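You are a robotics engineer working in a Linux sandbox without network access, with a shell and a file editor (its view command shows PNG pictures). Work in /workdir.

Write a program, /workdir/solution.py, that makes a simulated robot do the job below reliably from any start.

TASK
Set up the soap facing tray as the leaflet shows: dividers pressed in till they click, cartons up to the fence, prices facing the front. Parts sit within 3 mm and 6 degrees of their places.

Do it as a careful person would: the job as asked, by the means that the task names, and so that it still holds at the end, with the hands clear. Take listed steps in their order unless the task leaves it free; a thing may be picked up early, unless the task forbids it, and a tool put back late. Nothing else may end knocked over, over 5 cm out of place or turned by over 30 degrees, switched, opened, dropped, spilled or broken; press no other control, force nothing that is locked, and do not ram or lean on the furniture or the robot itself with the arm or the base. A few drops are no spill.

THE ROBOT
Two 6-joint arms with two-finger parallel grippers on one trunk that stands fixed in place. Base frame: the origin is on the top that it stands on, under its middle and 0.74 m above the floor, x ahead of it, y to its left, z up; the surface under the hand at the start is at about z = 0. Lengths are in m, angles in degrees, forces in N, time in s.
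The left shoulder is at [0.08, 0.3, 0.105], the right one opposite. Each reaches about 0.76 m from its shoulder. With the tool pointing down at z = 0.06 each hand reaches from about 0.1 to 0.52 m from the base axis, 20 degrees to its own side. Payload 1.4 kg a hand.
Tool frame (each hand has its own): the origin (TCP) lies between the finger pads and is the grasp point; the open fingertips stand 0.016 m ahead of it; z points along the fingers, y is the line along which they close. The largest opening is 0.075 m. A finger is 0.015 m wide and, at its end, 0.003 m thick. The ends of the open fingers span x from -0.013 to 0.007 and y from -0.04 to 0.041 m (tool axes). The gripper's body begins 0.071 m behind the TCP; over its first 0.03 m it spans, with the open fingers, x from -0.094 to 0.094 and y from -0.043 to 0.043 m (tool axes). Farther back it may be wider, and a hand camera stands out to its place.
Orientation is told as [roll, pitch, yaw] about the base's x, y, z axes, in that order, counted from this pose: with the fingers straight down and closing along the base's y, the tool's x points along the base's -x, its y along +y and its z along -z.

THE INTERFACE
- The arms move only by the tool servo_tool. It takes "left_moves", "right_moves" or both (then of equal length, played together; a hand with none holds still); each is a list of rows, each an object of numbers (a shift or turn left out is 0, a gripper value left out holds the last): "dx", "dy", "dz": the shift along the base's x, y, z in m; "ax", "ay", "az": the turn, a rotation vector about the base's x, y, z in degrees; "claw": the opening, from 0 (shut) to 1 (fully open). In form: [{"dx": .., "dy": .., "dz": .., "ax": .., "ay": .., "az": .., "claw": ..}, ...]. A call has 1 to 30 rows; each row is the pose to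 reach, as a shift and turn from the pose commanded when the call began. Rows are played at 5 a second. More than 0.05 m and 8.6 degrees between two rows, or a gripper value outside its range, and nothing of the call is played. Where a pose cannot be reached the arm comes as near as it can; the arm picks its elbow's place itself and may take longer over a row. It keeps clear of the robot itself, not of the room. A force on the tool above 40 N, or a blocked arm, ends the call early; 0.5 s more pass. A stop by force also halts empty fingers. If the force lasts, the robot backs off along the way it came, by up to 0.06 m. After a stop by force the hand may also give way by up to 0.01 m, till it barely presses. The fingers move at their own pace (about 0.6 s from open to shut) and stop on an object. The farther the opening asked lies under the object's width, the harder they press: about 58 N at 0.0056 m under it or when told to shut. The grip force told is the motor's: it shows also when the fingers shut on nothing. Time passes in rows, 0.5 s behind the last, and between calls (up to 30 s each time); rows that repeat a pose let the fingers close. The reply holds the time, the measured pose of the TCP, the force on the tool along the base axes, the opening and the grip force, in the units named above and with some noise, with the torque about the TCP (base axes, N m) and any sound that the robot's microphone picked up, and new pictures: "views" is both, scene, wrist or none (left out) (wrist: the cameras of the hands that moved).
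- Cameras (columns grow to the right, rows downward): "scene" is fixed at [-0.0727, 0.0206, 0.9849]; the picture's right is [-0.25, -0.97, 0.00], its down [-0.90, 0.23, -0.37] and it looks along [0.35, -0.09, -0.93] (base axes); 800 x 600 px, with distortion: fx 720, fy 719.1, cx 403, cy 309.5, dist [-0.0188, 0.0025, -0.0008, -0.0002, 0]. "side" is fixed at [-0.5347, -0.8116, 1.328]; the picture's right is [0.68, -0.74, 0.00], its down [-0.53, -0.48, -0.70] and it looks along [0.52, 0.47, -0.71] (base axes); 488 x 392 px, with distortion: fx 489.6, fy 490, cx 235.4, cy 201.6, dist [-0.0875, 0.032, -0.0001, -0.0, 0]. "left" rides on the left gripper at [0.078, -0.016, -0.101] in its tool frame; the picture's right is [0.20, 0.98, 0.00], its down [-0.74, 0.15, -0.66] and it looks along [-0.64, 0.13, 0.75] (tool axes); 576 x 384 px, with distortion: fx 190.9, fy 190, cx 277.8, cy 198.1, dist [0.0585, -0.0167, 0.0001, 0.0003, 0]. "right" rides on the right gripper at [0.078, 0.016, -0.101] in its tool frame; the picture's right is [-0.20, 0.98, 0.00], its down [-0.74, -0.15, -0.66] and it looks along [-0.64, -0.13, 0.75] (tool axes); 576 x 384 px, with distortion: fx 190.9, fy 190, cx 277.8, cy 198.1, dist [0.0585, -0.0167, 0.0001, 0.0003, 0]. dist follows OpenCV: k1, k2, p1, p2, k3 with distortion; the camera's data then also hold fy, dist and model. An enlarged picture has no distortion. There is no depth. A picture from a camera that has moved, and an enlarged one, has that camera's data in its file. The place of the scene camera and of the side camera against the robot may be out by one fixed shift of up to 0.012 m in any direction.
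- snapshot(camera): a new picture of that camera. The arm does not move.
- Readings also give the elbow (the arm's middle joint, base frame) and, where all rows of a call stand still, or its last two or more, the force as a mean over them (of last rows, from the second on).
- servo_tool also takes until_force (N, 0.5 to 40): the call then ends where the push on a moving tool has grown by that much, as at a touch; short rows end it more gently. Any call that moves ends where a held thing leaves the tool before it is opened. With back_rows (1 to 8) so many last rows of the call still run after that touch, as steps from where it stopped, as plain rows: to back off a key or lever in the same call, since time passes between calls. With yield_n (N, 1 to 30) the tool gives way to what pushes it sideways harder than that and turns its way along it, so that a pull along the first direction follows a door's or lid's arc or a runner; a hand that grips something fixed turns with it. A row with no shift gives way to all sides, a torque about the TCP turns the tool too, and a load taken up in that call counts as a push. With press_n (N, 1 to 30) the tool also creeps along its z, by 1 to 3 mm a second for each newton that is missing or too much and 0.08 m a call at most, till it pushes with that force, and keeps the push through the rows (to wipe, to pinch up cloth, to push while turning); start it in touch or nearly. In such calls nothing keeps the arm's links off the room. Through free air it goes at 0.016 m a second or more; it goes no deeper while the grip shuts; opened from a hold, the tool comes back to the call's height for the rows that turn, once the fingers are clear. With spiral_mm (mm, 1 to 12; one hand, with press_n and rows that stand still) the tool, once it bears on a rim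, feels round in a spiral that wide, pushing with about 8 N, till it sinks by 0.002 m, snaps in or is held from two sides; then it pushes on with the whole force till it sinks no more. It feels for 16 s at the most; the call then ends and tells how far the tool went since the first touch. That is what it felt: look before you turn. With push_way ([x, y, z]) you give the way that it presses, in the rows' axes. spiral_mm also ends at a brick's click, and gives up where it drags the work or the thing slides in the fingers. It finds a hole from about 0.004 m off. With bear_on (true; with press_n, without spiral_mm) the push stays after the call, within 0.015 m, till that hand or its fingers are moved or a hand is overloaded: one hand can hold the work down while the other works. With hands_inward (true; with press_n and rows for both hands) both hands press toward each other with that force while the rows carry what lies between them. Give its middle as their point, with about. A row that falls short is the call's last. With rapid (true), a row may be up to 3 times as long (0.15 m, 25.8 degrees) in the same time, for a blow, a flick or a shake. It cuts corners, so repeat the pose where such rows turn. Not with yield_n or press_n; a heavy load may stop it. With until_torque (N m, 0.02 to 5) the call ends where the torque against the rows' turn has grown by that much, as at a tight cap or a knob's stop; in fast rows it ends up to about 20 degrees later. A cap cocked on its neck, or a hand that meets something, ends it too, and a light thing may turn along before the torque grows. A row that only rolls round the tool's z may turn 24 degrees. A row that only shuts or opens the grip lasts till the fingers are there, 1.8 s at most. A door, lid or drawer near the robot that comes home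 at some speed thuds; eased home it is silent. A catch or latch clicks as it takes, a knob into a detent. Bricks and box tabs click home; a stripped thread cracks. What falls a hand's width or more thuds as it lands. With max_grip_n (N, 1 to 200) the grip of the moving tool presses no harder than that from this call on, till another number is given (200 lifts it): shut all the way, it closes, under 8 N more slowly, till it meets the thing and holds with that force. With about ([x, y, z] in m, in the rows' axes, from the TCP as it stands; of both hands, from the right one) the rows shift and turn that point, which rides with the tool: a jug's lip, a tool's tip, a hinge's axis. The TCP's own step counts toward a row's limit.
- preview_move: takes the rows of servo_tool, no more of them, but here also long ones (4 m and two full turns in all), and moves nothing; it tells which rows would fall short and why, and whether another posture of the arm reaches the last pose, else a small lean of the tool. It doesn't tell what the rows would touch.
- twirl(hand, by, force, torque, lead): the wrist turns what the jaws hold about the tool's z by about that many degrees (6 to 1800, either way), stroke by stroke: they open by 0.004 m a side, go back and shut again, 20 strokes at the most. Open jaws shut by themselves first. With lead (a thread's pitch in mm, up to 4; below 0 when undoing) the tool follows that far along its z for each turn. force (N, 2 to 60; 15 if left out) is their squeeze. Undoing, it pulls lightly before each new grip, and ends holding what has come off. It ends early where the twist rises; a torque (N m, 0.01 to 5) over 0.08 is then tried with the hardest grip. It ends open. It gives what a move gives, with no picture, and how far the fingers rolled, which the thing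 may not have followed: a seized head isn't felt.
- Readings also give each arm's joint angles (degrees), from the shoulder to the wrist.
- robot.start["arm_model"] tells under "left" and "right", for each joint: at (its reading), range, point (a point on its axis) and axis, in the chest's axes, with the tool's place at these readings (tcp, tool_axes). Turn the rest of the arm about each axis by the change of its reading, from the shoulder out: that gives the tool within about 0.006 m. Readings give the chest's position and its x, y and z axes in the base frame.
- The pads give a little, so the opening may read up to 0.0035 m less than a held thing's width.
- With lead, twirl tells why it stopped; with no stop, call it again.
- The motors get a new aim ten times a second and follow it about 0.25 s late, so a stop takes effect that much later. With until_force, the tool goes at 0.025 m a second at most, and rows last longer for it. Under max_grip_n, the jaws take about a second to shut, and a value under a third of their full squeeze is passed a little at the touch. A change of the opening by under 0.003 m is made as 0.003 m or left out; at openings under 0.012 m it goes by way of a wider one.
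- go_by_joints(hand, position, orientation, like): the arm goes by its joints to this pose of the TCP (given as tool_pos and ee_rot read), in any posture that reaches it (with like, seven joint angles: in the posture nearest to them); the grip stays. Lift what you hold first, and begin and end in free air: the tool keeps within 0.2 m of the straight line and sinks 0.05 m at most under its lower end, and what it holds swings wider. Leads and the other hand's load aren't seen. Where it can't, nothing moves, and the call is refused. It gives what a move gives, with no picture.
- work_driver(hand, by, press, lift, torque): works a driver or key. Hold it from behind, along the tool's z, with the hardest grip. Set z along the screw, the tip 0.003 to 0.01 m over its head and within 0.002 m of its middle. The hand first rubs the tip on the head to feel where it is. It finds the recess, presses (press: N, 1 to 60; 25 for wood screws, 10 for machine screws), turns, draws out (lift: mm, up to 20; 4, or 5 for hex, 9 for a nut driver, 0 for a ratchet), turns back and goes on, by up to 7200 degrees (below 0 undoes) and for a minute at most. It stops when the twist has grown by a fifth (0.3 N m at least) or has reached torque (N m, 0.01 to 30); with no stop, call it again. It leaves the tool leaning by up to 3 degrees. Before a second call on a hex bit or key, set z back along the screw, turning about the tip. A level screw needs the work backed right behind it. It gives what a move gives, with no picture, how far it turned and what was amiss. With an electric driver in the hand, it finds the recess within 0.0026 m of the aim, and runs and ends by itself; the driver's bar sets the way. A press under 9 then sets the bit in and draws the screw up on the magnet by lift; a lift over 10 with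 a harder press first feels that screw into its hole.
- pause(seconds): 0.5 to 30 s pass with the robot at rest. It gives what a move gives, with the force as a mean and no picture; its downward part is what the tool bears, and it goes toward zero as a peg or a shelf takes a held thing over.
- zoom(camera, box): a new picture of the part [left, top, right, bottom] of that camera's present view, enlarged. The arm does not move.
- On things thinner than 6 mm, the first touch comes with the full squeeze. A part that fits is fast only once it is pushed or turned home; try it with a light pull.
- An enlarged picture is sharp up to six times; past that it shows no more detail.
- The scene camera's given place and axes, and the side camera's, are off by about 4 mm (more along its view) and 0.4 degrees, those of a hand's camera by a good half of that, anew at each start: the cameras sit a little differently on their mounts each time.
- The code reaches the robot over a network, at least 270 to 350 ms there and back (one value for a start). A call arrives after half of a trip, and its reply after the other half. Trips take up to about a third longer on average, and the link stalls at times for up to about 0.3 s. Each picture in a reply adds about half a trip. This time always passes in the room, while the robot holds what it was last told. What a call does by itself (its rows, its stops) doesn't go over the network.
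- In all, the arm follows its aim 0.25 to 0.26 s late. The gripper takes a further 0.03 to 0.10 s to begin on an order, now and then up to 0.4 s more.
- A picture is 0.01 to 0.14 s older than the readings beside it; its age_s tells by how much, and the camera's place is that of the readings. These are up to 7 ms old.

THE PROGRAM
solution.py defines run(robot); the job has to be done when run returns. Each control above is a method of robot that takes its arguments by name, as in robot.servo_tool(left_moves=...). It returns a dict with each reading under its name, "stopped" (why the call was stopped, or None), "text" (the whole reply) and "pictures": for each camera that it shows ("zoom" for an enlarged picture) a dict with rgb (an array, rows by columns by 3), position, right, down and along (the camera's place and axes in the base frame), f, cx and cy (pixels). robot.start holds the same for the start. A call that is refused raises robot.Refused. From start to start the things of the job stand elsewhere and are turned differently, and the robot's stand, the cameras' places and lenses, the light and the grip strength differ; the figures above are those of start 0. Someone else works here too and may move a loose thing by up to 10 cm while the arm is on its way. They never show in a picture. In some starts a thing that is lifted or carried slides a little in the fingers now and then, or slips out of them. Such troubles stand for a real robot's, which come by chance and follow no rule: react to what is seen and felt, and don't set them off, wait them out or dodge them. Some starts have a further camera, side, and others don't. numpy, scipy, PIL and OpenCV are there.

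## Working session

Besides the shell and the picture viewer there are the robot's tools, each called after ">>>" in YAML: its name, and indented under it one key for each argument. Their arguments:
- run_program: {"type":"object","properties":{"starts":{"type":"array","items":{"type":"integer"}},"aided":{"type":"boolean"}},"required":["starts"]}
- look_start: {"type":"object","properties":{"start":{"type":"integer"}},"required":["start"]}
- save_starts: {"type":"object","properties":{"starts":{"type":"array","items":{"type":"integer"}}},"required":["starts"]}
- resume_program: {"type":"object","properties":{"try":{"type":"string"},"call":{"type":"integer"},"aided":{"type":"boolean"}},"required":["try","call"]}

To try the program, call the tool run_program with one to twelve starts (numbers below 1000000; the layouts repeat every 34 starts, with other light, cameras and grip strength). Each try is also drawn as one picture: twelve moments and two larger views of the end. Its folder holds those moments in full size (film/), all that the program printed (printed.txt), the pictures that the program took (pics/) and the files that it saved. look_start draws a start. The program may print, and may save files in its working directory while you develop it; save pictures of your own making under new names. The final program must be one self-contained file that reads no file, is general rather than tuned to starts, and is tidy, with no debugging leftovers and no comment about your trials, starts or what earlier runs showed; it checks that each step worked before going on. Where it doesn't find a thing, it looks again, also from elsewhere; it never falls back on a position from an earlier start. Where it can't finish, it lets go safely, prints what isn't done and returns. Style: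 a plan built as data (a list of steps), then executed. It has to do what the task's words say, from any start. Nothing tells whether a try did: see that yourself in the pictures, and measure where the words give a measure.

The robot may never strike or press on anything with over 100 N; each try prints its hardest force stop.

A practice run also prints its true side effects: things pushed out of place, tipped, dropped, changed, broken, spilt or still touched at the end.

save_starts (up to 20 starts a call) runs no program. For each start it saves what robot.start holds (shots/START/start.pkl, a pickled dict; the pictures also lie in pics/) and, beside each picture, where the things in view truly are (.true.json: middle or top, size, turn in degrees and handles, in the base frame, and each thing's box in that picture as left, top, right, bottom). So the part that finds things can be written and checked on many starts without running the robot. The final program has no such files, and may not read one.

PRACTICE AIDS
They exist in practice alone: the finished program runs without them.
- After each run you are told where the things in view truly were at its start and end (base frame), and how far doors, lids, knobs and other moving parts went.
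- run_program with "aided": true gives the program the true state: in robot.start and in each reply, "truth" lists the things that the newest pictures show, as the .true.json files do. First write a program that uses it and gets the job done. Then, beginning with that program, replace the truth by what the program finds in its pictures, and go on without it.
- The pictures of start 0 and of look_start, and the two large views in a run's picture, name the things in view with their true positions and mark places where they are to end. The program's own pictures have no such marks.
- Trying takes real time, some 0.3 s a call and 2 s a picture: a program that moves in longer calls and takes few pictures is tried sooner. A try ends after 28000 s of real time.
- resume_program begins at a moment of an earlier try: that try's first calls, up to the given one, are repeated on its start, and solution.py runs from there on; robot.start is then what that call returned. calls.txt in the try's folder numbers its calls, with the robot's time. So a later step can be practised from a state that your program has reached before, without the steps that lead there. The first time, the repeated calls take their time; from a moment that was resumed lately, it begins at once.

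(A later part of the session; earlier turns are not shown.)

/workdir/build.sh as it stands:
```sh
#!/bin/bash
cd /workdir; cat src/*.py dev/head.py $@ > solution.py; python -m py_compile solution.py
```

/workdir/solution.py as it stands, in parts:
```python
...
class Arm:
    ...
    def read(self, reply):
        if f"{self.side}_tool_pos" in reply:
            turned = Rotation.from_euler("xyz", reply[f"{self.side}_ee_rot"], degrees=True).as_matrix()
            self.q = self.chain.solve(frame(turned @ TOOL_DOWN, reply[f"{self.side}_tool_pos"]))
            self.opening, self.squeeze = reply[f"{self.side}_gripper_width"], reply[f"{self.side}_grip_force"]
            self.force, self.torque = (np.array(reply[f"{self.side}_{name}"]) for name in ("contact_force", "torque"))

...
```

View /workdir/v/a.png

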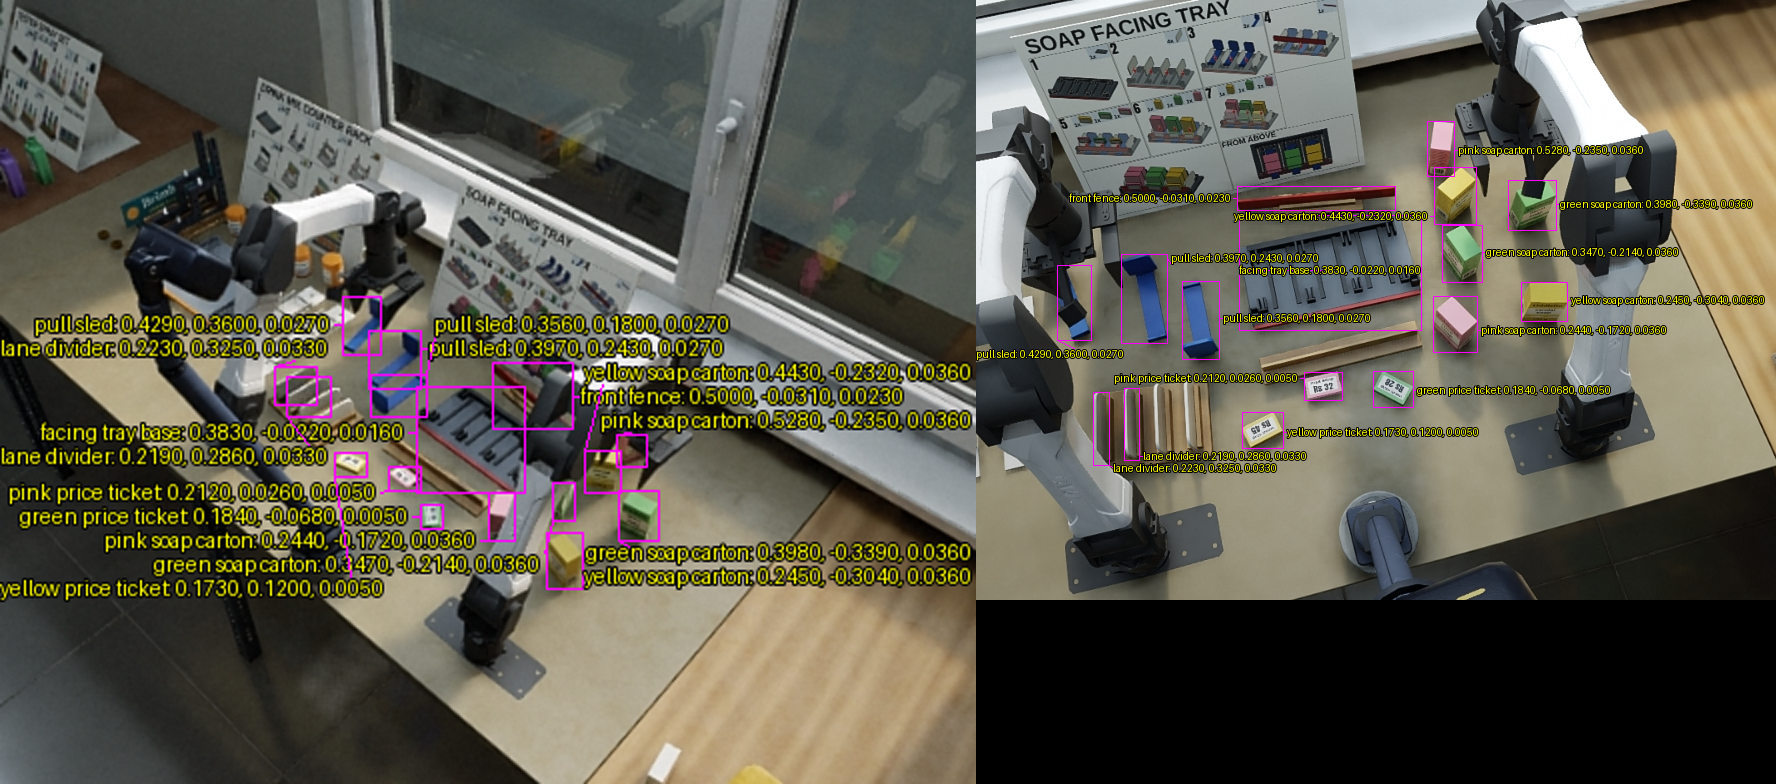

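```bash
cd /workdir/dev && export OMP_NUM_THREADS=1 && cat t_find.py && (python t_find.py $(seq 0 2 33) > /tmp/f0.txt 2>&1 & python t_find.py $(seq 1 2 33) > /tmp/f1.txt 2>&1; wait); cat /tmp/f0.txt /tmp/f1.txt | cut -c1-200
```

```text
from fake import *
def blockers(c):
    B=[]
    for h,cy in (('left',-16),('right',16)):
        ch=Chain(c.start,h); q,T=c.D[h]
        B+=[Thing('arm',np.eye(4),arm_shape(ch,q)),Thing('hand',T,Shape(body_solids(cy,.075)+[s for k in SIDES for s in finger_solids(k,.075,1)]))]
    return B
out=[]
for s in map(int,sys.argv[1:]):
    c=FakeCam(s); given=View(c.scene).given
    cam=Camera(lambda n,**a:getattr(c,n)(**a),'scene',c.scene,lambda v:given)
    v=cam.shot(); B=blockers(c); W=World(); t0=time.time(); S=W.search(cam,v,B); dt=time.time()-t0
    T=true_things(truth(s)); off=np.median([min((u.place-t.place for u in W.named(t.name)),key=norm) for t in T if W.named(t.name)],0)
    msg=''
    for t in T:
        k=[u for u in W.named(t.name) if norm(u.place-off-t.place)<.014]
        if not k: msg+=f' MISS {t.name}'
        else:
            a=wrap(heading(k[0].pose[:,0])-heading(t.pose[:,0]))/DEG
            if t.kind not in('sled','tray','ticket'): a=(a+90)%180-90
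            if abs(a)>3: msg+=f' YAW {t.name} {a:.0f}'
    for u in W.things:
        if u.name not in('divider','rack','rail','stand','leaflet') and not [t for t in T if t.name==u.name and norm(u.place-off-t.place)<.014]: msg+=f' FALSE {u.name}'
    msg+=''.join(f' ASTRAY {u.name} {np.round(u.pose[2,:3],2)}' for u in W.things if u.astray)
    msg+=''.join(' no '+g[0] for g in GROUPS if not W.named(g[0]))
    print(s,f'{dt:.0f}s',c.zooms,msg,flush=True)
    im=overlay(v,W.things+B,W.things); im[~S.open]=im[~S.open]*.75; out.append(im)
mont(out[:6],'/workdir/v/a.png',min(3,len(out)),1 if len(out)==1 else .66)
for n in sorted({n for n,_ in SCORES}): print(n,np.round(sorted(s[0] for m,s in SCORES if m==n and s)[:4],2),end='; ')
print()
0 13s 11 
2 13s 10 
4 14s 12 
6 14s 9 
8 12s 8 
10 14s 10 
Traceback (most recent call last):
  File "/workdir/dev/t_find.py", line 10, in <module>
    c=FakeCam(s); given=View(c.scene).given
  File "/workdir/dev/fake.py", line 6, in __init__
    D=s.D=pickle.load(open(f'/workdir/parked/{n}.pkl','rb')); s.scene=dec(D['scene']); s.zooms=0
                      ~~~~^^^^^^^^^^^^^^^^^^^^^^^^^^^^^^^^^
FileNotFoundError: [Errno 2] No such file or directory: '/workdir/parked/12.pkl'
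1 12s 9 
3 12s 10 
5 13s 12  MISS sled
7 14s 9 
Traceback (most recent call last):
  File "/workdir/dev/t_find.py", line 10, in <module>
    c=FakeCam(s); given=View(c.scene).given
  File "/workdir/dev/fake.py", line 6, in __init__
    D=s.D=pickle.load(open(f'/workdir/parked/{n}.pkl','rb')); s.scene=dec(D['scene']); s.zooms=0
                      ~~~~^^^^^^^^^^^^^^^^^^^^^^^^^^^^^^^^^
FileNotFoundError: [Errno 2] No such file or directory: '/workdir/parked/9.pkl'
```

```bash
cd /workdir && ./build.sh && python -c "import ast;ast.parse(open('solution.py').read())" && cat dev/sum.sh
```

```text
#!/bin/bash
# short account of runs: dev/sum.sh 015
cd /workdir/runs
for d in $1*; do echo "## $d  $(tail -1 $d/trace.txt | cut -d']' -f1)] steps $(grep -c ===== $d/trace.txt) drops $(grep -c dropped $d/trace.txt) press $(grep -c press $d/trace.txt) rests $(grep -c rests $d/trace.txt) $(grep ===== $d/trace.txt | tail -1 | awk '{print $NF}')s"
grep -E 'TROUBLE|SLID|FAILED|STOP|FORGET|inspect|in place|thud' $d/trace.txt | cut -c1-${2:-150} | head -${3:-14}; grep -E 'Not done|Giving|Error' $d/printed.txt | head -3; done
```

>>> run_program:
  starts: [1,2]
  aided: true

```text
start 1: the program ran to its end; ended at 2133 s after 1132 calls; force stops 0; side effects: none; picture: runs/021_start1/film.png
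truly, at the start (base frame, m): facing tray base middle [0.389, -0.033, 0.016], turned -86.0 degrees; pull sled middle [0.462, 0.317, 0.027], turned -79.0 degrees; pull sled middle [0.471, 0.244, 0.027], turned 85.0 degrees; pull sled middle [0.454, 0.175, 0.027], turned -84.0 degrees; front fence middle [0.505, -0.01, 0.023], turned -90.0 degrees; pink price ticket middle [0.18, 0.151, 0.005], turned -171.0 degrees; pink soap carton middle [0.178, -0.087, 0.036], turned -82.0 degrees; pink soap carton middle [0.525, -0.24, 0.036], turned -116.0 degrees; green price ticket middle [0.186, -0.242, 0.005], turned -159.0 degrees; green soap carton middle [0.404, -0.328, 0.036], turned -65.0 degrees; green soap carton middle [0.27, -0.173, 0.036], turned -82.0 degrees; yellow price ticket middle [0.188, 0.094, 0.005], turned 87.0 degrees; yellow soap carton middle [0.398, -0.246, 0.036], turned -106.0 degrees; yellow soap carton middle [0.526, -0.329, 0.036], turned -65.0 degrees; lane divider middle [0.238, 0.33, 0.033], turned -90.0 degrees; lane divider middle [0.239, 0.29, 0.033], turned -90.0 degrees
truly, at the end (base frame, m): facing tray base middle [0.389, -0.033, 0.016], turned -86.0 degrees; pull sled middle [0.368, -0.034, 0.037], turned -86.0 degrees; pull sled middle [0.363, 0.035, 0.037], turned -85.0 degrees; pull sled middle [0.375, -0.104, 0.037], turned -86.0 degrees; front fence middle [0.34, -0.036, 0.028], turned -86.0 degrees; pink price ticket middle [0.335, 0.033, 0.04], turned -86.0 degrees; pink soap carton middle [0.356, 0.035, 0.05], turned -86.0 degrees; pink soap carton middle [0.386, 0.038, 0.05], turned -86.0 degrees; green price ticket middle [0.34, -0.037, 0.04], turned -86.0 degrees; green soap carton middle [0.392, -0.032, 0.05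], turned -85.0 degrees; green soap carton middle [0.361, -0.035, 0.05], turned -86.0 degrees; yellow price ticket middle [0.345, -0.106, 0.04], turned -86.0 degrees; yellow soap carton middle [0.451, 0.332, 0.036], turned 120.0 degrees; yellow soap carton middle [0.399, -0.105, 0.05], turned -87.0 degrees; lane divider middle [0.389, 0.002, 0.033], turned -86.0 degrees; lane divider middle [0.384, 0.072, 0.033], turned -86.0 degrees
At the divider: the divider has not clicked.
At the yellow carton: something is in the way of the yellow carton.
At the yellow carton: something is in the way of the yellow carton.
At the yellow carton: something is in the way of the yellow carton.
At the yellow carton: something is in the way of the yellow carton.
At the yellow carton: something is in the way of the yellow carton.
At the yellow carton: something is in the way of the yellow carton.
At the yellow carton: something is in the way of the yellow carton.
At the yellow carton: something is in the way of the yellow carton.
Giving up: the yellow carton cannot be brought to its place.
Not done: the yellow carton at (70, -28, 50) mm on the tray.
Not done: the yellow carton at (70, 3.4, 50) mm on the tray.

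start 2: the program ran to its end; ended at 1531 s after 797 calls; force stops 0; side effects: none; picture: runs/021_start2/film.png
truly, at the start (base frame, m): facing tray base middle [0.366, 0.085, 0.016], turned -91.0 degrees; pull sled middle [0.551, 0.488, 0.027], turned 94.0 degrees; pull sled middle [0.463, 0.372, 0.027], turned -98.0 degrees; pull sled middle [0.449, 0.283, 0.027], turned -67.0 degrees; front fence middle [0.489, 0.082, 0.023], turned -81.0 degrees; pink price ticket middle [0.341, -0.088, 0.005], turned -94.0 degrees; pink soap carton middle [0.251, -0.079, 0.036], turned -68.0 degrees; pink soap carton middle [0.577, -0.094, 0.036], turned 83.0 degrees; green price ticket middle [0.365, -0.291, 0.005], turned -88.0 degrees; green soap carton middle [0.507, -0.122, 0.036], turned -59.0 degrees; green soap carton middle [0.42, -0.119, 0.036], turned -112.0 degrees; yellow price ticket middle [0.168, 0.185, 0.005], turned 128.0 degrees; yellow soap carton middle [0.215, -0.222, 0.036], turned -65.0 degrees; yellow soap carton middle [0.36, -0.172, 0.036], turned -103.0 degrees; lane divider middle [0.298, 0.399, 0.033], turned -108.0 degrees; lane divider middle [0.286, 0.361, 0.033], turned -108.0 degrees
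truly, at the end (base frame, m): facing tray base middle [0.366, 0.085, 0.016], turned -91.0 degrees; pull sled middle [0.346, 0.156, 0.037], turned -91.0 degrees; pull sled middle [0.344, 0.086, 0.037], turned -91.0 degrees; pull sled middle [0.343, 0.016, 0.037], turned -92.0 degrees; front fence middle [0.317, 0.087, 0.028], turned -91.0 degrees; pink price ticket middle [0.319, 0.158, 0.04], turned 89.0 degrees; pink soap carton middle [0.251, -0.079, 0.036], turned -68.0 degrees; pink soap carton middle [0.577, -0.094, 0.036], turned 83.0 degrees; green price ticket middle [0.367, -0.396, 0.015], turned 150.0 degrees; green soap carton middle [0.507, -0.122, 0.036], turned -59.0 degrees; green soap carton middle [0.42, -0.119, 0.036], turned -112.0 degrees; yellow price ticket middle [0.168, 0.185, 0.005], turned 128.0 degrees; yellow soap carton middle [0.215, -0.222, 0.036], turned -65.0 degrees; yellow soap carton middle [0.36, -0.172, 0.036], turned -103.0 degrees; lane divider middle [0.368, 0.05, 0.033], turned -91.0 degrees; lane divider middle [0.366, -0.02, 0.033], turned -91.0 degrees
At the sled: the left camera does not show the sled as expected.
At the pink ticket: the pink ticket lies another way than it seemed to.
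At the pink ticket: the pink ticket lies another way than it seemed to.
At the green ticket: the green ticket lies another way than it seemed to.
At the green ticket: the green ticket lies another way than it seemed to.
At the green ticket: the right camera does not show the green ticket as expected.
At the green ticket: the right camera does not show the green ticket as expected.
At the green ticket: the left camera does not show the green ticket as expected.
At the green ticket: the green ticket sticks in its guides.
At the green ticket: the green ticket sticks in its guides.
At the green ticket: the green ticket sticks in its guides.
At the green ticket: the green ticket sticks in its guides.
At the green ticket: the green ticket sticks in its guides.
At the green ticket: the right camera does not show the green ticket and the tray as expected.
Giving up: the green ticket cannot be brought to its place.
Not done: the green ticket at (0, -49.4, 40) mm on the tray.
Not done: the yellow ticket at (70, -49.4, 40) mm on the tray.
Not done: the pink carton at (-70, -28, 50) mm on the tray.
Not done: the green carton at (0, -28, 50) mm on the tray.
Not done: the yellow carton at (70, -28, 50) mm on the tray.
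Not done: the pink carton at (-70, 3.4, 50) mm on the tray.
Not done: the green carton at (0, 3.4, 50) mm on the tray.
Not done: the yellow carton at (70, 3.4, 50) mm on the tray.
```

```bash
cd /workdir && dev/sum.sh 021 170 30; grep -n "=====" runs/021_start1/trace.txt | tr '\n' ';' | cut -c1-2500
```

```text
## 021_start1  [1130] steps 36 drops 28 press 16 rests 0 2826s
[95] TROUBLE the divider has not clicked
[99] route 1.6 divider [ 0.393 -0.141  0.033] [('right', [[-1.0, -0.0, -0.0], [0.0, 0.5, -0.87], [0.0, 0.02, 0.01]])] last in place 
[304] route 1.0 sled [ 0.359 -0.038  0.037] [('left', [[0.0, 1.0, 0.0], [0.34, 0.0, -0.94], [-0.0, 0.05, 0.02]])] last in place 
[419] look l FAILED tra:0.67/161 sle:0.69/95 sle:0.74/32 div:0.87/48 tic:0.37/127 hand [-1.4 -0.8  0.2  0.   0.  -0.3] grip [-1.   0.   0.7 -0.3  0.3  0.2]  true [ 76.5 -
[564] SLID
[592] route 0.5 yellow ticket [ 0.339 -0.115  0.04 ] [('right', [[-0.0, -1.0, -0.0], [-0.17, 0.0, -0.98], [0.0, 0.0, 0.02]])] last in place 
[613] route 0.5 yellow ticket [ 0.34  -0.113  0.04 ] [('right', [[-0.0, -1.0, -0.0], [-0.17, 0.0, -0.98], [0.0, 0.0, 0.02]])] last in place 
[730]    inspect fence 0.19 [-0.1  0.   0.9]  true [ -0.7 -49.1  28. ] tilt 0 est-true [ 0.6 -0.6 -0.5]
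[730] FORGET fence
[730]    inspect yellow ticket 0.45 [ -0.9  -0.5 -14.3]  true [ 70.5 -49.4  40. ] tilt 0 est-true [ 0.5 -0.8  0. ]
[730] FORGET yellow ticket
[732]    inspect fence 0.19 [-0.   0.   0.6]  true [ -0.7 -49.1  28. ] tilt 0 est-true [ 0.6 -0.5 -0.5]
[806] route 0.8 yellow carton [ 0.366 -0.109  0.05 ] [('right', [[-0.0, -1.0, -0.0], [0.17, 0.0, -0.98], [-0.0, 0.0, 0.03]])] last in place 
[833]    inspect fence 0.24 [-0.2  0.1  1.8]  true [ -0.7 -49.1  28. ] tilt 0 est-true [ 0.4 -0.3 -0.5]
[833] FORGET fence
[903] route 0.8 green carton [ 0.386 -0.038  0.05 ] [('right', [[1.0, 0.0, 0.0], [0.0, -0.34, -0.94], [0.0, 0.0, 0.03]])] last in place 
[971]    inspect yellow carton 0.5 [-11.3  -1.    5.6]  true [ 70.1 -28.3  50. ] tilt 0 est-true [  0.6 -11.4   0. ]
[971] FORGET yellow carton
[988] TROUBLE something is in the way of the yellow carton
[996] TROUBLE something is in the way of the yellow carton
[1032] TROUBLE something is in the way of the yellow carton
[1045] TROUBLE something is in the way of the yellow carton
[1057] TROUBLE something is in the way of the yellow carton
[1095] TROUBLE something is in the way of the yellow carton
[1102] look l FAILED sle:0.00/0 car:0.82/109 div:1.00/26 div:1.00/39 tra:0.00/6 car:0.55/186 hand [ 0.2 -0.  -0.4  0.   0.   0. ] grip [-0.7  0.2 -0.  -0.3  1.2  0.2]  tr
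[1106] TROUBLE something is in the way of the yellow carton
[1112] look l FAILED sle:0.00/0 car:0.88/110 div:1.00/28 div:1.00/49 tra:0.00/4 car:0.40/192 hand [ 0.4  0.1 -0.1 -0.  -0.   0.1] grip [-0.6  0.3 -0.  -0.3  1.7  0.2]  tr
[1116] TROUBLE something is in the way of the yellow carton
[1124] SLID
Giving up: the yellow carton cannot be brought to its place.
Not done: the yellow carton at (70, -28, 50) mm on the tray.
Not done: the yellow carton at (70, 3.4, 50) mm on the tray.
## 021_start2  [795] steps 27 drops 18 press 7 rests 0 2148s
[35]    inspect rail 0.3 [-0.2  0.1  0.7] 
[35] FORGET rail
[71]    inspect rail 0.38 [0.1 0.1 1.6] 
[71] FORGET rail
[102]    inspect rail 0.28 [-0.  -0.  -1.7] 
[102] FORGET rail
[164]    inspect rail 0.26 [-0.2  0.1 -0.7] 
[164] FORGET rail
[202]    inspect rail 0.35 [0.  0.1 2.4] 
[202] FORGET rail
[219] SLID
[234]    inspect rail 0.31 [-0.1  0.1  0.6] 
[234] FORGET rail
[240] look l FAILED sle:0.00/267 hand [-0.4  0.3 -0.1 -0.   0.   0.1] part [ 0.2 -0.1  0.   0.   0.  -0. ] 
[241] look l FAILED sle:0.00/177 hand [-0.1  0.1 -0.   0.   0.   0. ] part [ 0.2 -0.3  0.   0.   0.   0.6] 
[241] TROUBLE the left camera does not show the sled as expected
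[247]    inspect rail 0.36 [0. 0. 2.] 
[247] FORGET rail
[248]    inspect sled 0.0 [0.  0.  0.1] 
[248]    inspect sled 0.0 [ 0.4  0.4 -0.3] 
[248] FORGET sled
[286]    inspect rail 0.36 [0.  0.1 1.8] 
[286] FORGET rail
[327]    inspect rail 0.31 [-0.1 -0.   1. ] 
[327] FORGET rail
[355]    inspect rail 0.34 [-0.1  0.1  1.4] 
[355] FORGET rail
[395]    inspect rail 0.34 [-0.   0.2  1.2] 
[395] FORGET rail
[395]    inspect pink ticket 0.39 [ -1.7  -0.5 -62.3]  true [-71.2 -49.2  40. ] tilt 0 est-true [ 1.2 -2.   0. ]
Giving up: the green ticket cannot be brought to its place.
Not done: the green ticket at (0, -49.4, 40) mm on the tray.
Not done: the yellow ticket at (70, -49.4, 40) mm on the tray.
41:[34] ===== ('divider', (105, 3.4, 33)) 1 105;63:[61] ===== ('divider', (105, 3.4, 33)) 2 172;100:[99] ===== ('divider', (105, 3.4, 33)) 3 279;115:[117] ===== ('divider', (35, 3.4, 33)) 1 327;151:[156] ===== ('divider', (-35, 3.4, 33)) 1 441;179:[188] ===== ('divider', (-105, 3.4, 33)) 1 533;215:[226] ===== ('sled', (70, -21, 37)) 1 647;256:[267] ===== ('sled', (0, -21, 37)) 1 738;292:[304] ===== ('sled', (0, -21, 37)) 2 818;313:[326] ===== ('sled', (-70, -21, 37)) 1 864;352:[362] ===== ('fence', (0, -49.4, 27.5)) 1 947;381:[394] ===== ('pink ticket', (-70, -49.4, 40)) 1 1023;458:[465] ===== ('green ticket', (0, -49.4, 40)) 1 1216;531:[536] ===== ('yellow ticket', (70, -49.4, 40)) 1 1398;591:[592] ===== ('yellow ticket', (70, -49.4, 40)) 2 1558;616:[613] ===== ('yellow ticket', (70, -49.4, 40)) 3 1609;644:[637] ===== ('pink carton', (-70, -28, 50)) 1 1664;686:[670] ===== ('green carton', (0, -28, 50)) 1 1737;726:[699] ===== ('yellow carton', (70, -28, 50)) 1 1802;795:[732] ===== ('yellow ticket', (70, -49.4, 40)) 4 1878;890:[806] ===== ('yellow carton', (70, -28, 50)) 2 2059;938:[833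] ===== ('pink carton', (-70, 3.4, 50)) 1 2122;986:[869] ===== ('green carton', (0, 3.4, 50)) 1 2201;1034:[903] ===== ('green carton', (0, 3.4, 50)) 2 2283;1084:[936] ===== ('yellow carton', (70, 3.4, 50)) 1 2352;1145:[972] ===== ('yellow carton', (70, -28, 50)) 3 2432;1180:[992] ===== ('yellow carton', (70, -28, 50)) 4 2481;1202:[1000] ===== ('yellow carton', (70, -28, 50)) 5 2506;1223:[1014] ===== ('yellow carton', (70, -28, 50)) 6 2536;1255:[1038] ===== ('yellow carton', (70, -28, 50)) 7 2601;1278:[1051] ===== ('yellow carton', (70, -28, 50)) 8 2639;1300:[1063] ===== ('yellow carton', (70, -28, 50)) 9 2678;1321:[1077] ===== ('yellow carton', (70, -28, 50)) 10 2709;1352:[1100] ===== ('yellow carton', (70, -28, 50)) 11 2765;1376:[1110] ===== ('yellow carton', (70, -28, 50)) 12 2798;1401:[1120] ===== ('yellow carton', (70, -28, 50)) 13 2826;
```

View /workdir/runs/021_start1/film.png

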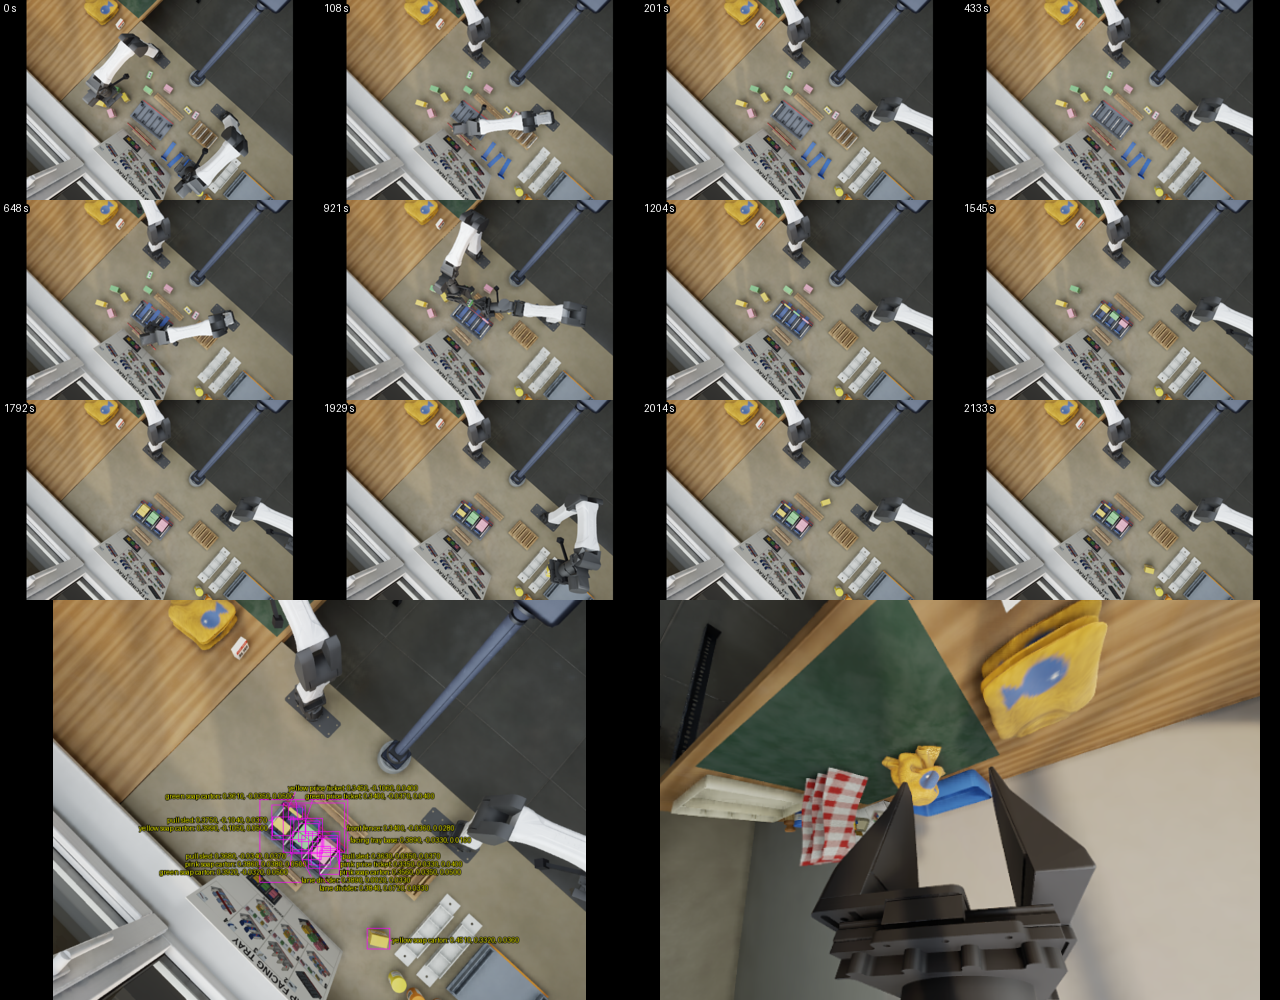

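```bash
cd /workdir && sed -n '1120,1180p' runs/021_start1/trace.txt | grep -v trim | cut -c1-200; echo; sed -n '770,800p' runs/021_start1/trace.txt | grep -v trim| cut -c1-200
```

```text
[971]    review rail 0.49 189 [-0.8 -0.3]
[971]    seated sled 0.79 [ 0.  -0.   0.6]  true [ -0.6 -21.   37. ] tilt 0 est-true [ 0.2 -0.   0. ]
[971]    seated sled 0.8 [-0.   0.   1.1]  true [ 69.8 -19.3  37. ] tilt 0 est-true [-0.  -0.4  0. ]
[971]    seated sled 0.72 [0.1 0.  0.5]  true [-69.8 -20.8  37. ] tilt 0 est-true [0.4 0.6 0. ]
[971]    seated pink carton 0.98 [-0.   0.  -0.9]  true [-71.    2.3  50. ] tilt 0 est-true [ 0.9 -0.3 -0. ]
[971]    seated pink carton 0.82 [-0.1 -0.   7.4]  true [-70.3 -27.8  50. ] tilt 0 est-true [ 0.7 -0.9  0. ]
[971]    seated pink ticket 0.74 [-0.  -0.  -0.8]  true [-69.9 -49.9  40. ] tilt 0 est-true [ 0.2 -0.4  0. ]
[971]    seated green carton 0.61 [ 0.  -0.  -0.7]  true [ -0.1 -28.1  50. ] tilt 0 est-true [ 0.2 -0.7  0. ]
[971]    seated green carton 0.98 [-0.   0.2 -3.5]  true [-0.8  3.1 50. ] tilt 0 est-true [ 0.4 -0.4 -0. ]
[971]    seated green ticket 0.59 [-0.  -0.1 10.3]  true [  0.3 -49.2  40. ] tilt 0 est-true [-0.1 -0.5 -0. ]
[971]    seated yellow carton 0.42 [-0.7 -0.2 -3.5]  true [ 70.1 -28.3  50. ] tilt 0 est-true [ 0.6 -0.9  0. ]
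[971]    inspect yellow carton 0.5 [-11.3  -1.    5.6]  true [ 70.1 -28.3  50. ] tilt 0 est-true [  0.6 -11.4   0. ]
[971] FORGET yellow carton
[971]    seated yellow carton 0.91 [-1.8 -1.6  6.7]  true [70.3  1.7 50. ] tilt 0 est-true [0.8 0.2 0. ]
[971]    seated yellow ticket 0.56 [ 0.1  0.  25.5]  true [ 69.5 -49.3  40. ] tilt 0 est-true [ 0.2 -0.7 -0. ]
[971]    seated fence 0.29 [-0.1  0.  -0.5]  true [ -0.7 -49.1  28. ] tilt 0 est-true [ 0.4 -0.3 -0.5]
[972]    flips yellow carton 0.02 [0.48 0.42]
[972]    flips yellow carton 0.02 [0.43 0.5 ]
[972]    flips yellow carton 0.02 [0.9 0.4]
[972]    flips yellow carton 0.02 [0.85 0.44]
[972]    flips yellow carton 0.02 [0.47 0.5 ]
[972]    flips yellow carton 0.02 [0.42 0.38]
[972]    flips yellow carton 0.02 [0.34 0.24]
[972]    flips yellow carton 0.02 [0.22 0.79]
[972] astray yellow (355, 325) 0.72 [980, 978, 975, 975] [(0.9, 'carton', [361.0, -108.0, 59.0], [-0.0, -0.0, 1.0]), (0.85, 'carton', [358.0, -106.0, 100.0], [0.1, -0.1, 1.0]), (0.78, 'carton', [359.0
[972] ===== ('yellow carton', (70, -28, 50)) 3 2432
[972] route 1.1 yellow carton [ 0.361 -0.107  0.065] [('right', [[1.0, 0.0, 0.0], [0.0, -0.34, -0.94], [0.0, 0.0, 0.03]])] last  
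[974]    flips yellow carton 0.2 [0.94 0.73]
[974] look r OK tra:0.87/304 car:1.00/56 tic:0.74/241 sle:1.00/15 car:0.66/155 hand [-0.2  0.1  0.   0.2  0.  -0.1] part [  1.1  -0.5 -11.4   0.3  -1.7  -0. ]  true [ 70.1 -28.3  50. ] tilt 0 est-true
[975]    flips yellow carton 0.2 [0.97 0.79]
[975] look r OK tra:0.83/368 car:1.00/48 tic:0.79/231 sle:0.94/36 car:0.89/142 hand [-0.4 -0.1 -0.5  0.   0.1  0. ] part [-1.  -0.5 -4.5 -0.4  0.4 -0.3]  true [ 70.1 -28.3  50. ] tilt 0 est-true [-0.4
[975] made out True 0.2 [ -2.1  -1.1 -13.1  -8.4  65.5  -8.4]
[977]    flips yellow carton 0.2 [1.01 0.75]
[977] look r OK tra:0.87/404 car:1.00/53 tic:0.77/195 sle:0.95/68 car:0.89/143 hand [-0.9  0.7  0.1  0.  -0.   0.3] part [-0.  -0.  -0.2  0.3  0.3  0.2]  true [ 70.1 -28.3  50. ] tilt 0 est-true [-0.3
[977] made out True 0.2 [ 0.2 -0.  -0.9  3.7 10.4 -0.2]
[981] at grasp [ 1.2  1.3  0.6  4.5 -4.8  2. ]
[982] closed 0.0499 0.05
[986]    slip? 0.91 0.88 [-0.  -0.   0.  -0.   0.3 -0.1]
[986] look r OK car:0.94/151 sle:0.00/0 car:0.79/138 div:0.78/58 tra:0.89/83 car:0.91/252 hand [-0.5 -0.1  0.1 -0.1  0.   0.1] grip [-1.7 -0.3  2.  -0.4 -1.7  0.2]  true [ 70.1 -15.3 144. ] tilt 2 est
[988] descent (0.01, 0.062) [ -1.   -0.2   9.5   6.5 -11.2   3.4] [2.5 0.5 3.7]
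[988] TROUBLE something is in the way of the yellow carton
[992]    seated tray 0.83 [ 0.1  0.  -0.3] 
[992]    review rail 0.48 189 [-0.9 -0.2]
[992]    seated sled 0.79 [-0.1 -0.  -2.5]  true [ -0.6 -21.   37. ] tilt 0 est-true [ 0.2 -0.1  0. ]
[992]    seated sled 0.76 [-0.1  0.2  3.9]  true [ 69.8 -19.3  37. ] tilt 0 est-true [-0.2 -0.5  0. ]
[992]    seated sled 0.65 [-0.2  0.  -1. ]  true [-69.7 -20.9  37. ] tilt 0 est-true [0.3 0.5 0. ]
[992]    seated pink carton 0.98 [-0.1  0.  -0.6]  true [-71.    2.3  50. ] tilt 0 est-true [ 0.8 -0.4 -0. ]
[992]    seated pink carton 0.8 [  0.2   0.1 -13.6]  true [-70.3 -27.8  50. ] tilt 0 est-true [ 0.5 -0.7  0. ]
[992]    seated pink ticket 0.56 [ 0.3 -0.   5. ]  true [-69.8 -48.9  40. ] tilt 0 est-true [ 0.1 -1.   0. ]
[992]    seated green carton 0.65 [-0.2 -0.   2.7]  true [ -0.1 -28.1  50. ] tilt 0 est-true [ 0.2 -0.9  0. ]
[992]    seated green carton 1.0 [-0.1 -0.2  2.9]  true [-0.8  3.1 50. ] tilt 0 est-true [ 0.6 -0.5 -0. ]
[992]    seated green ticket 0.55 [ 0.3 -0.2 -6.8]  true [  0.3 -49.2  40. ] tilt 0 est-true [ 0.2 -0.2 -0. ]
[992]    seated yellow carton 0.96 [-0.1 -0.5 -3.4]  true [70.3  1.8 50. ] tilt 0 est-true [1.3 0.1 0. ]
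[992]    seated yellow ticket 0.92 [ 0.3 -0.2  7.1]  true [ 69.5 -49.3  40. ] tilt 0 est-true [ 0.4 -0.4  0. ]
[992]    seated fence 0.54 [ 0.2  0.  -1.2]  true [ -0.7 -49.1  28. ] tilt 0 est-true [ 0.4 -0.1 -0.5]
[992] ===== ('yellow carton', (70, -28, 50)) 4 2481

[730]    seated yellow ticket 0.45 [ -0.9  -0.5 -14.5]  true [ 70.5 -49.4  40. ] tilt 0 est-true [ 0.4 -0.8  0. ]
[730]    inspect yellow ticket 0.45 [ -0.9  -0.5 -14.3]  true [ 70.5 -49.4  40. ] tilt 0 est-true [ 0.5 -0.8  0. ]
[730] FORGET yellow ticket
[731]    flips fence 0.02 [0.38]
[731]    flips fence 0.02 [0.21]
[731]    flips fence 0.02 [0.09]
[731]    flips fence 0.02 [0.23]
[731]    flips fence 0.02 [0.34]
[731] astray red (431, 374) 0.07 [142, 140, 134, 132] [(0.38, 'fence', [330.0, 50.0, 175.0], [1.0, -0.0, -0.0]), (0.32, 'fence', [332.0, 48.0, 201.0], [1.0, 0.0, 0.0]), (0.21, 'fence', [328.0, 54.0, 1
[731] astray red (348, 307) 0.05 [] []
[731] astray red (403, 354) 0.04 [] []
[731] astray red (375, 329) 0.02 [] []
[731] astray red (404, 382) 0.01 [] []
[732]    flips yellow ticket 0.02 [0.34 0.38 1.03 0.8 ]
[732]    flips yellow ticket 0.02 [0.44 0.35 0.28 0.39]
[732]    flips yellow ticket 0.02 [0.86 0.56 0.43 0.52]
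[732]    flips yellow ticket 0.02 [0.62 0.65 0.44 0.33]
[732]    flips yellow ticket 0.02 [0.47 0.4  0.54 0.72]
[732]    flips yellow ticket 0.02 [0.62 0.51 0.45 0.53]
[732]    flips yellow ticket 0.02 [0.3  0.21 0.27 0.43]
[732]    flips yellow ticket 0.02 [0.54 0.47 0.4  0.4 ]
[732] astray yellow (362, 318) 0.25 [206, 204, 204, 203] [(1.03, 'ticket', [339.0, -113.0, 26.0], [0.1, 0.0, 1.0]), (0.73, 'ticket', [344.0, -105.0, 99.0], [-0.1, 0.4, 0.9]), (0.65, 'ticket', [338.0, 
[732]    seated fence 0.24 [0.4 0.4 1.6]  true [ -0.7 -49.1  28. ] tilt 0 est-true [ 0.2 -0.1 -0.5]
[732]    inspect fence 0.19 [-0.   0.   0.6]  true [ -0.7 -49.1  28. ] tilt 0 est-true [ 0.6 -0.5 -0.5]
[732] RESTORE fence
[732] ===== ('yellow ticket', (70, -49.4, 40)) 4 1878
[732] route 3.9 yellow ticket [ 0.339 -0.113  0.031] [('right', [[-1.0, -0.0, -0.0], [0.0, 0.77, -0.64], [0.0, -0.01, 0.02]])] last  
[734]    flips yellow ticket 0.2 [0.8  0.73 0.58 0.65]
[734] look r OK tra:0.68/154 car:0.75/150 sle:0.00/1 car:0.67/114 tic:0.76/273 hand [-0.9  0.2 -1.1  0.3 -0.  -0.1] part [-1.6  2.1  9.3  3.6  1.9 -0.4]  true [ 70.5 -49.4  40. ] tilt 0 est-true [-0.2
[735]    flips yellow ticket 0.2 [0.81 0.79 0.52 0.65]
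[735] look r OK tra:0.72/116 car:0.95/151 sle:0.00/1 car:0.79/144 tic:0.77/273 hand [ 0.  -0.3 -0.4  0.1 -0.  -0. ] part [ 0.1 -0.1 -5.5  0.1 -0.   0.2]  true [ 70.5 -49.4  40. ] tilt 0 est-true [-0.2
```

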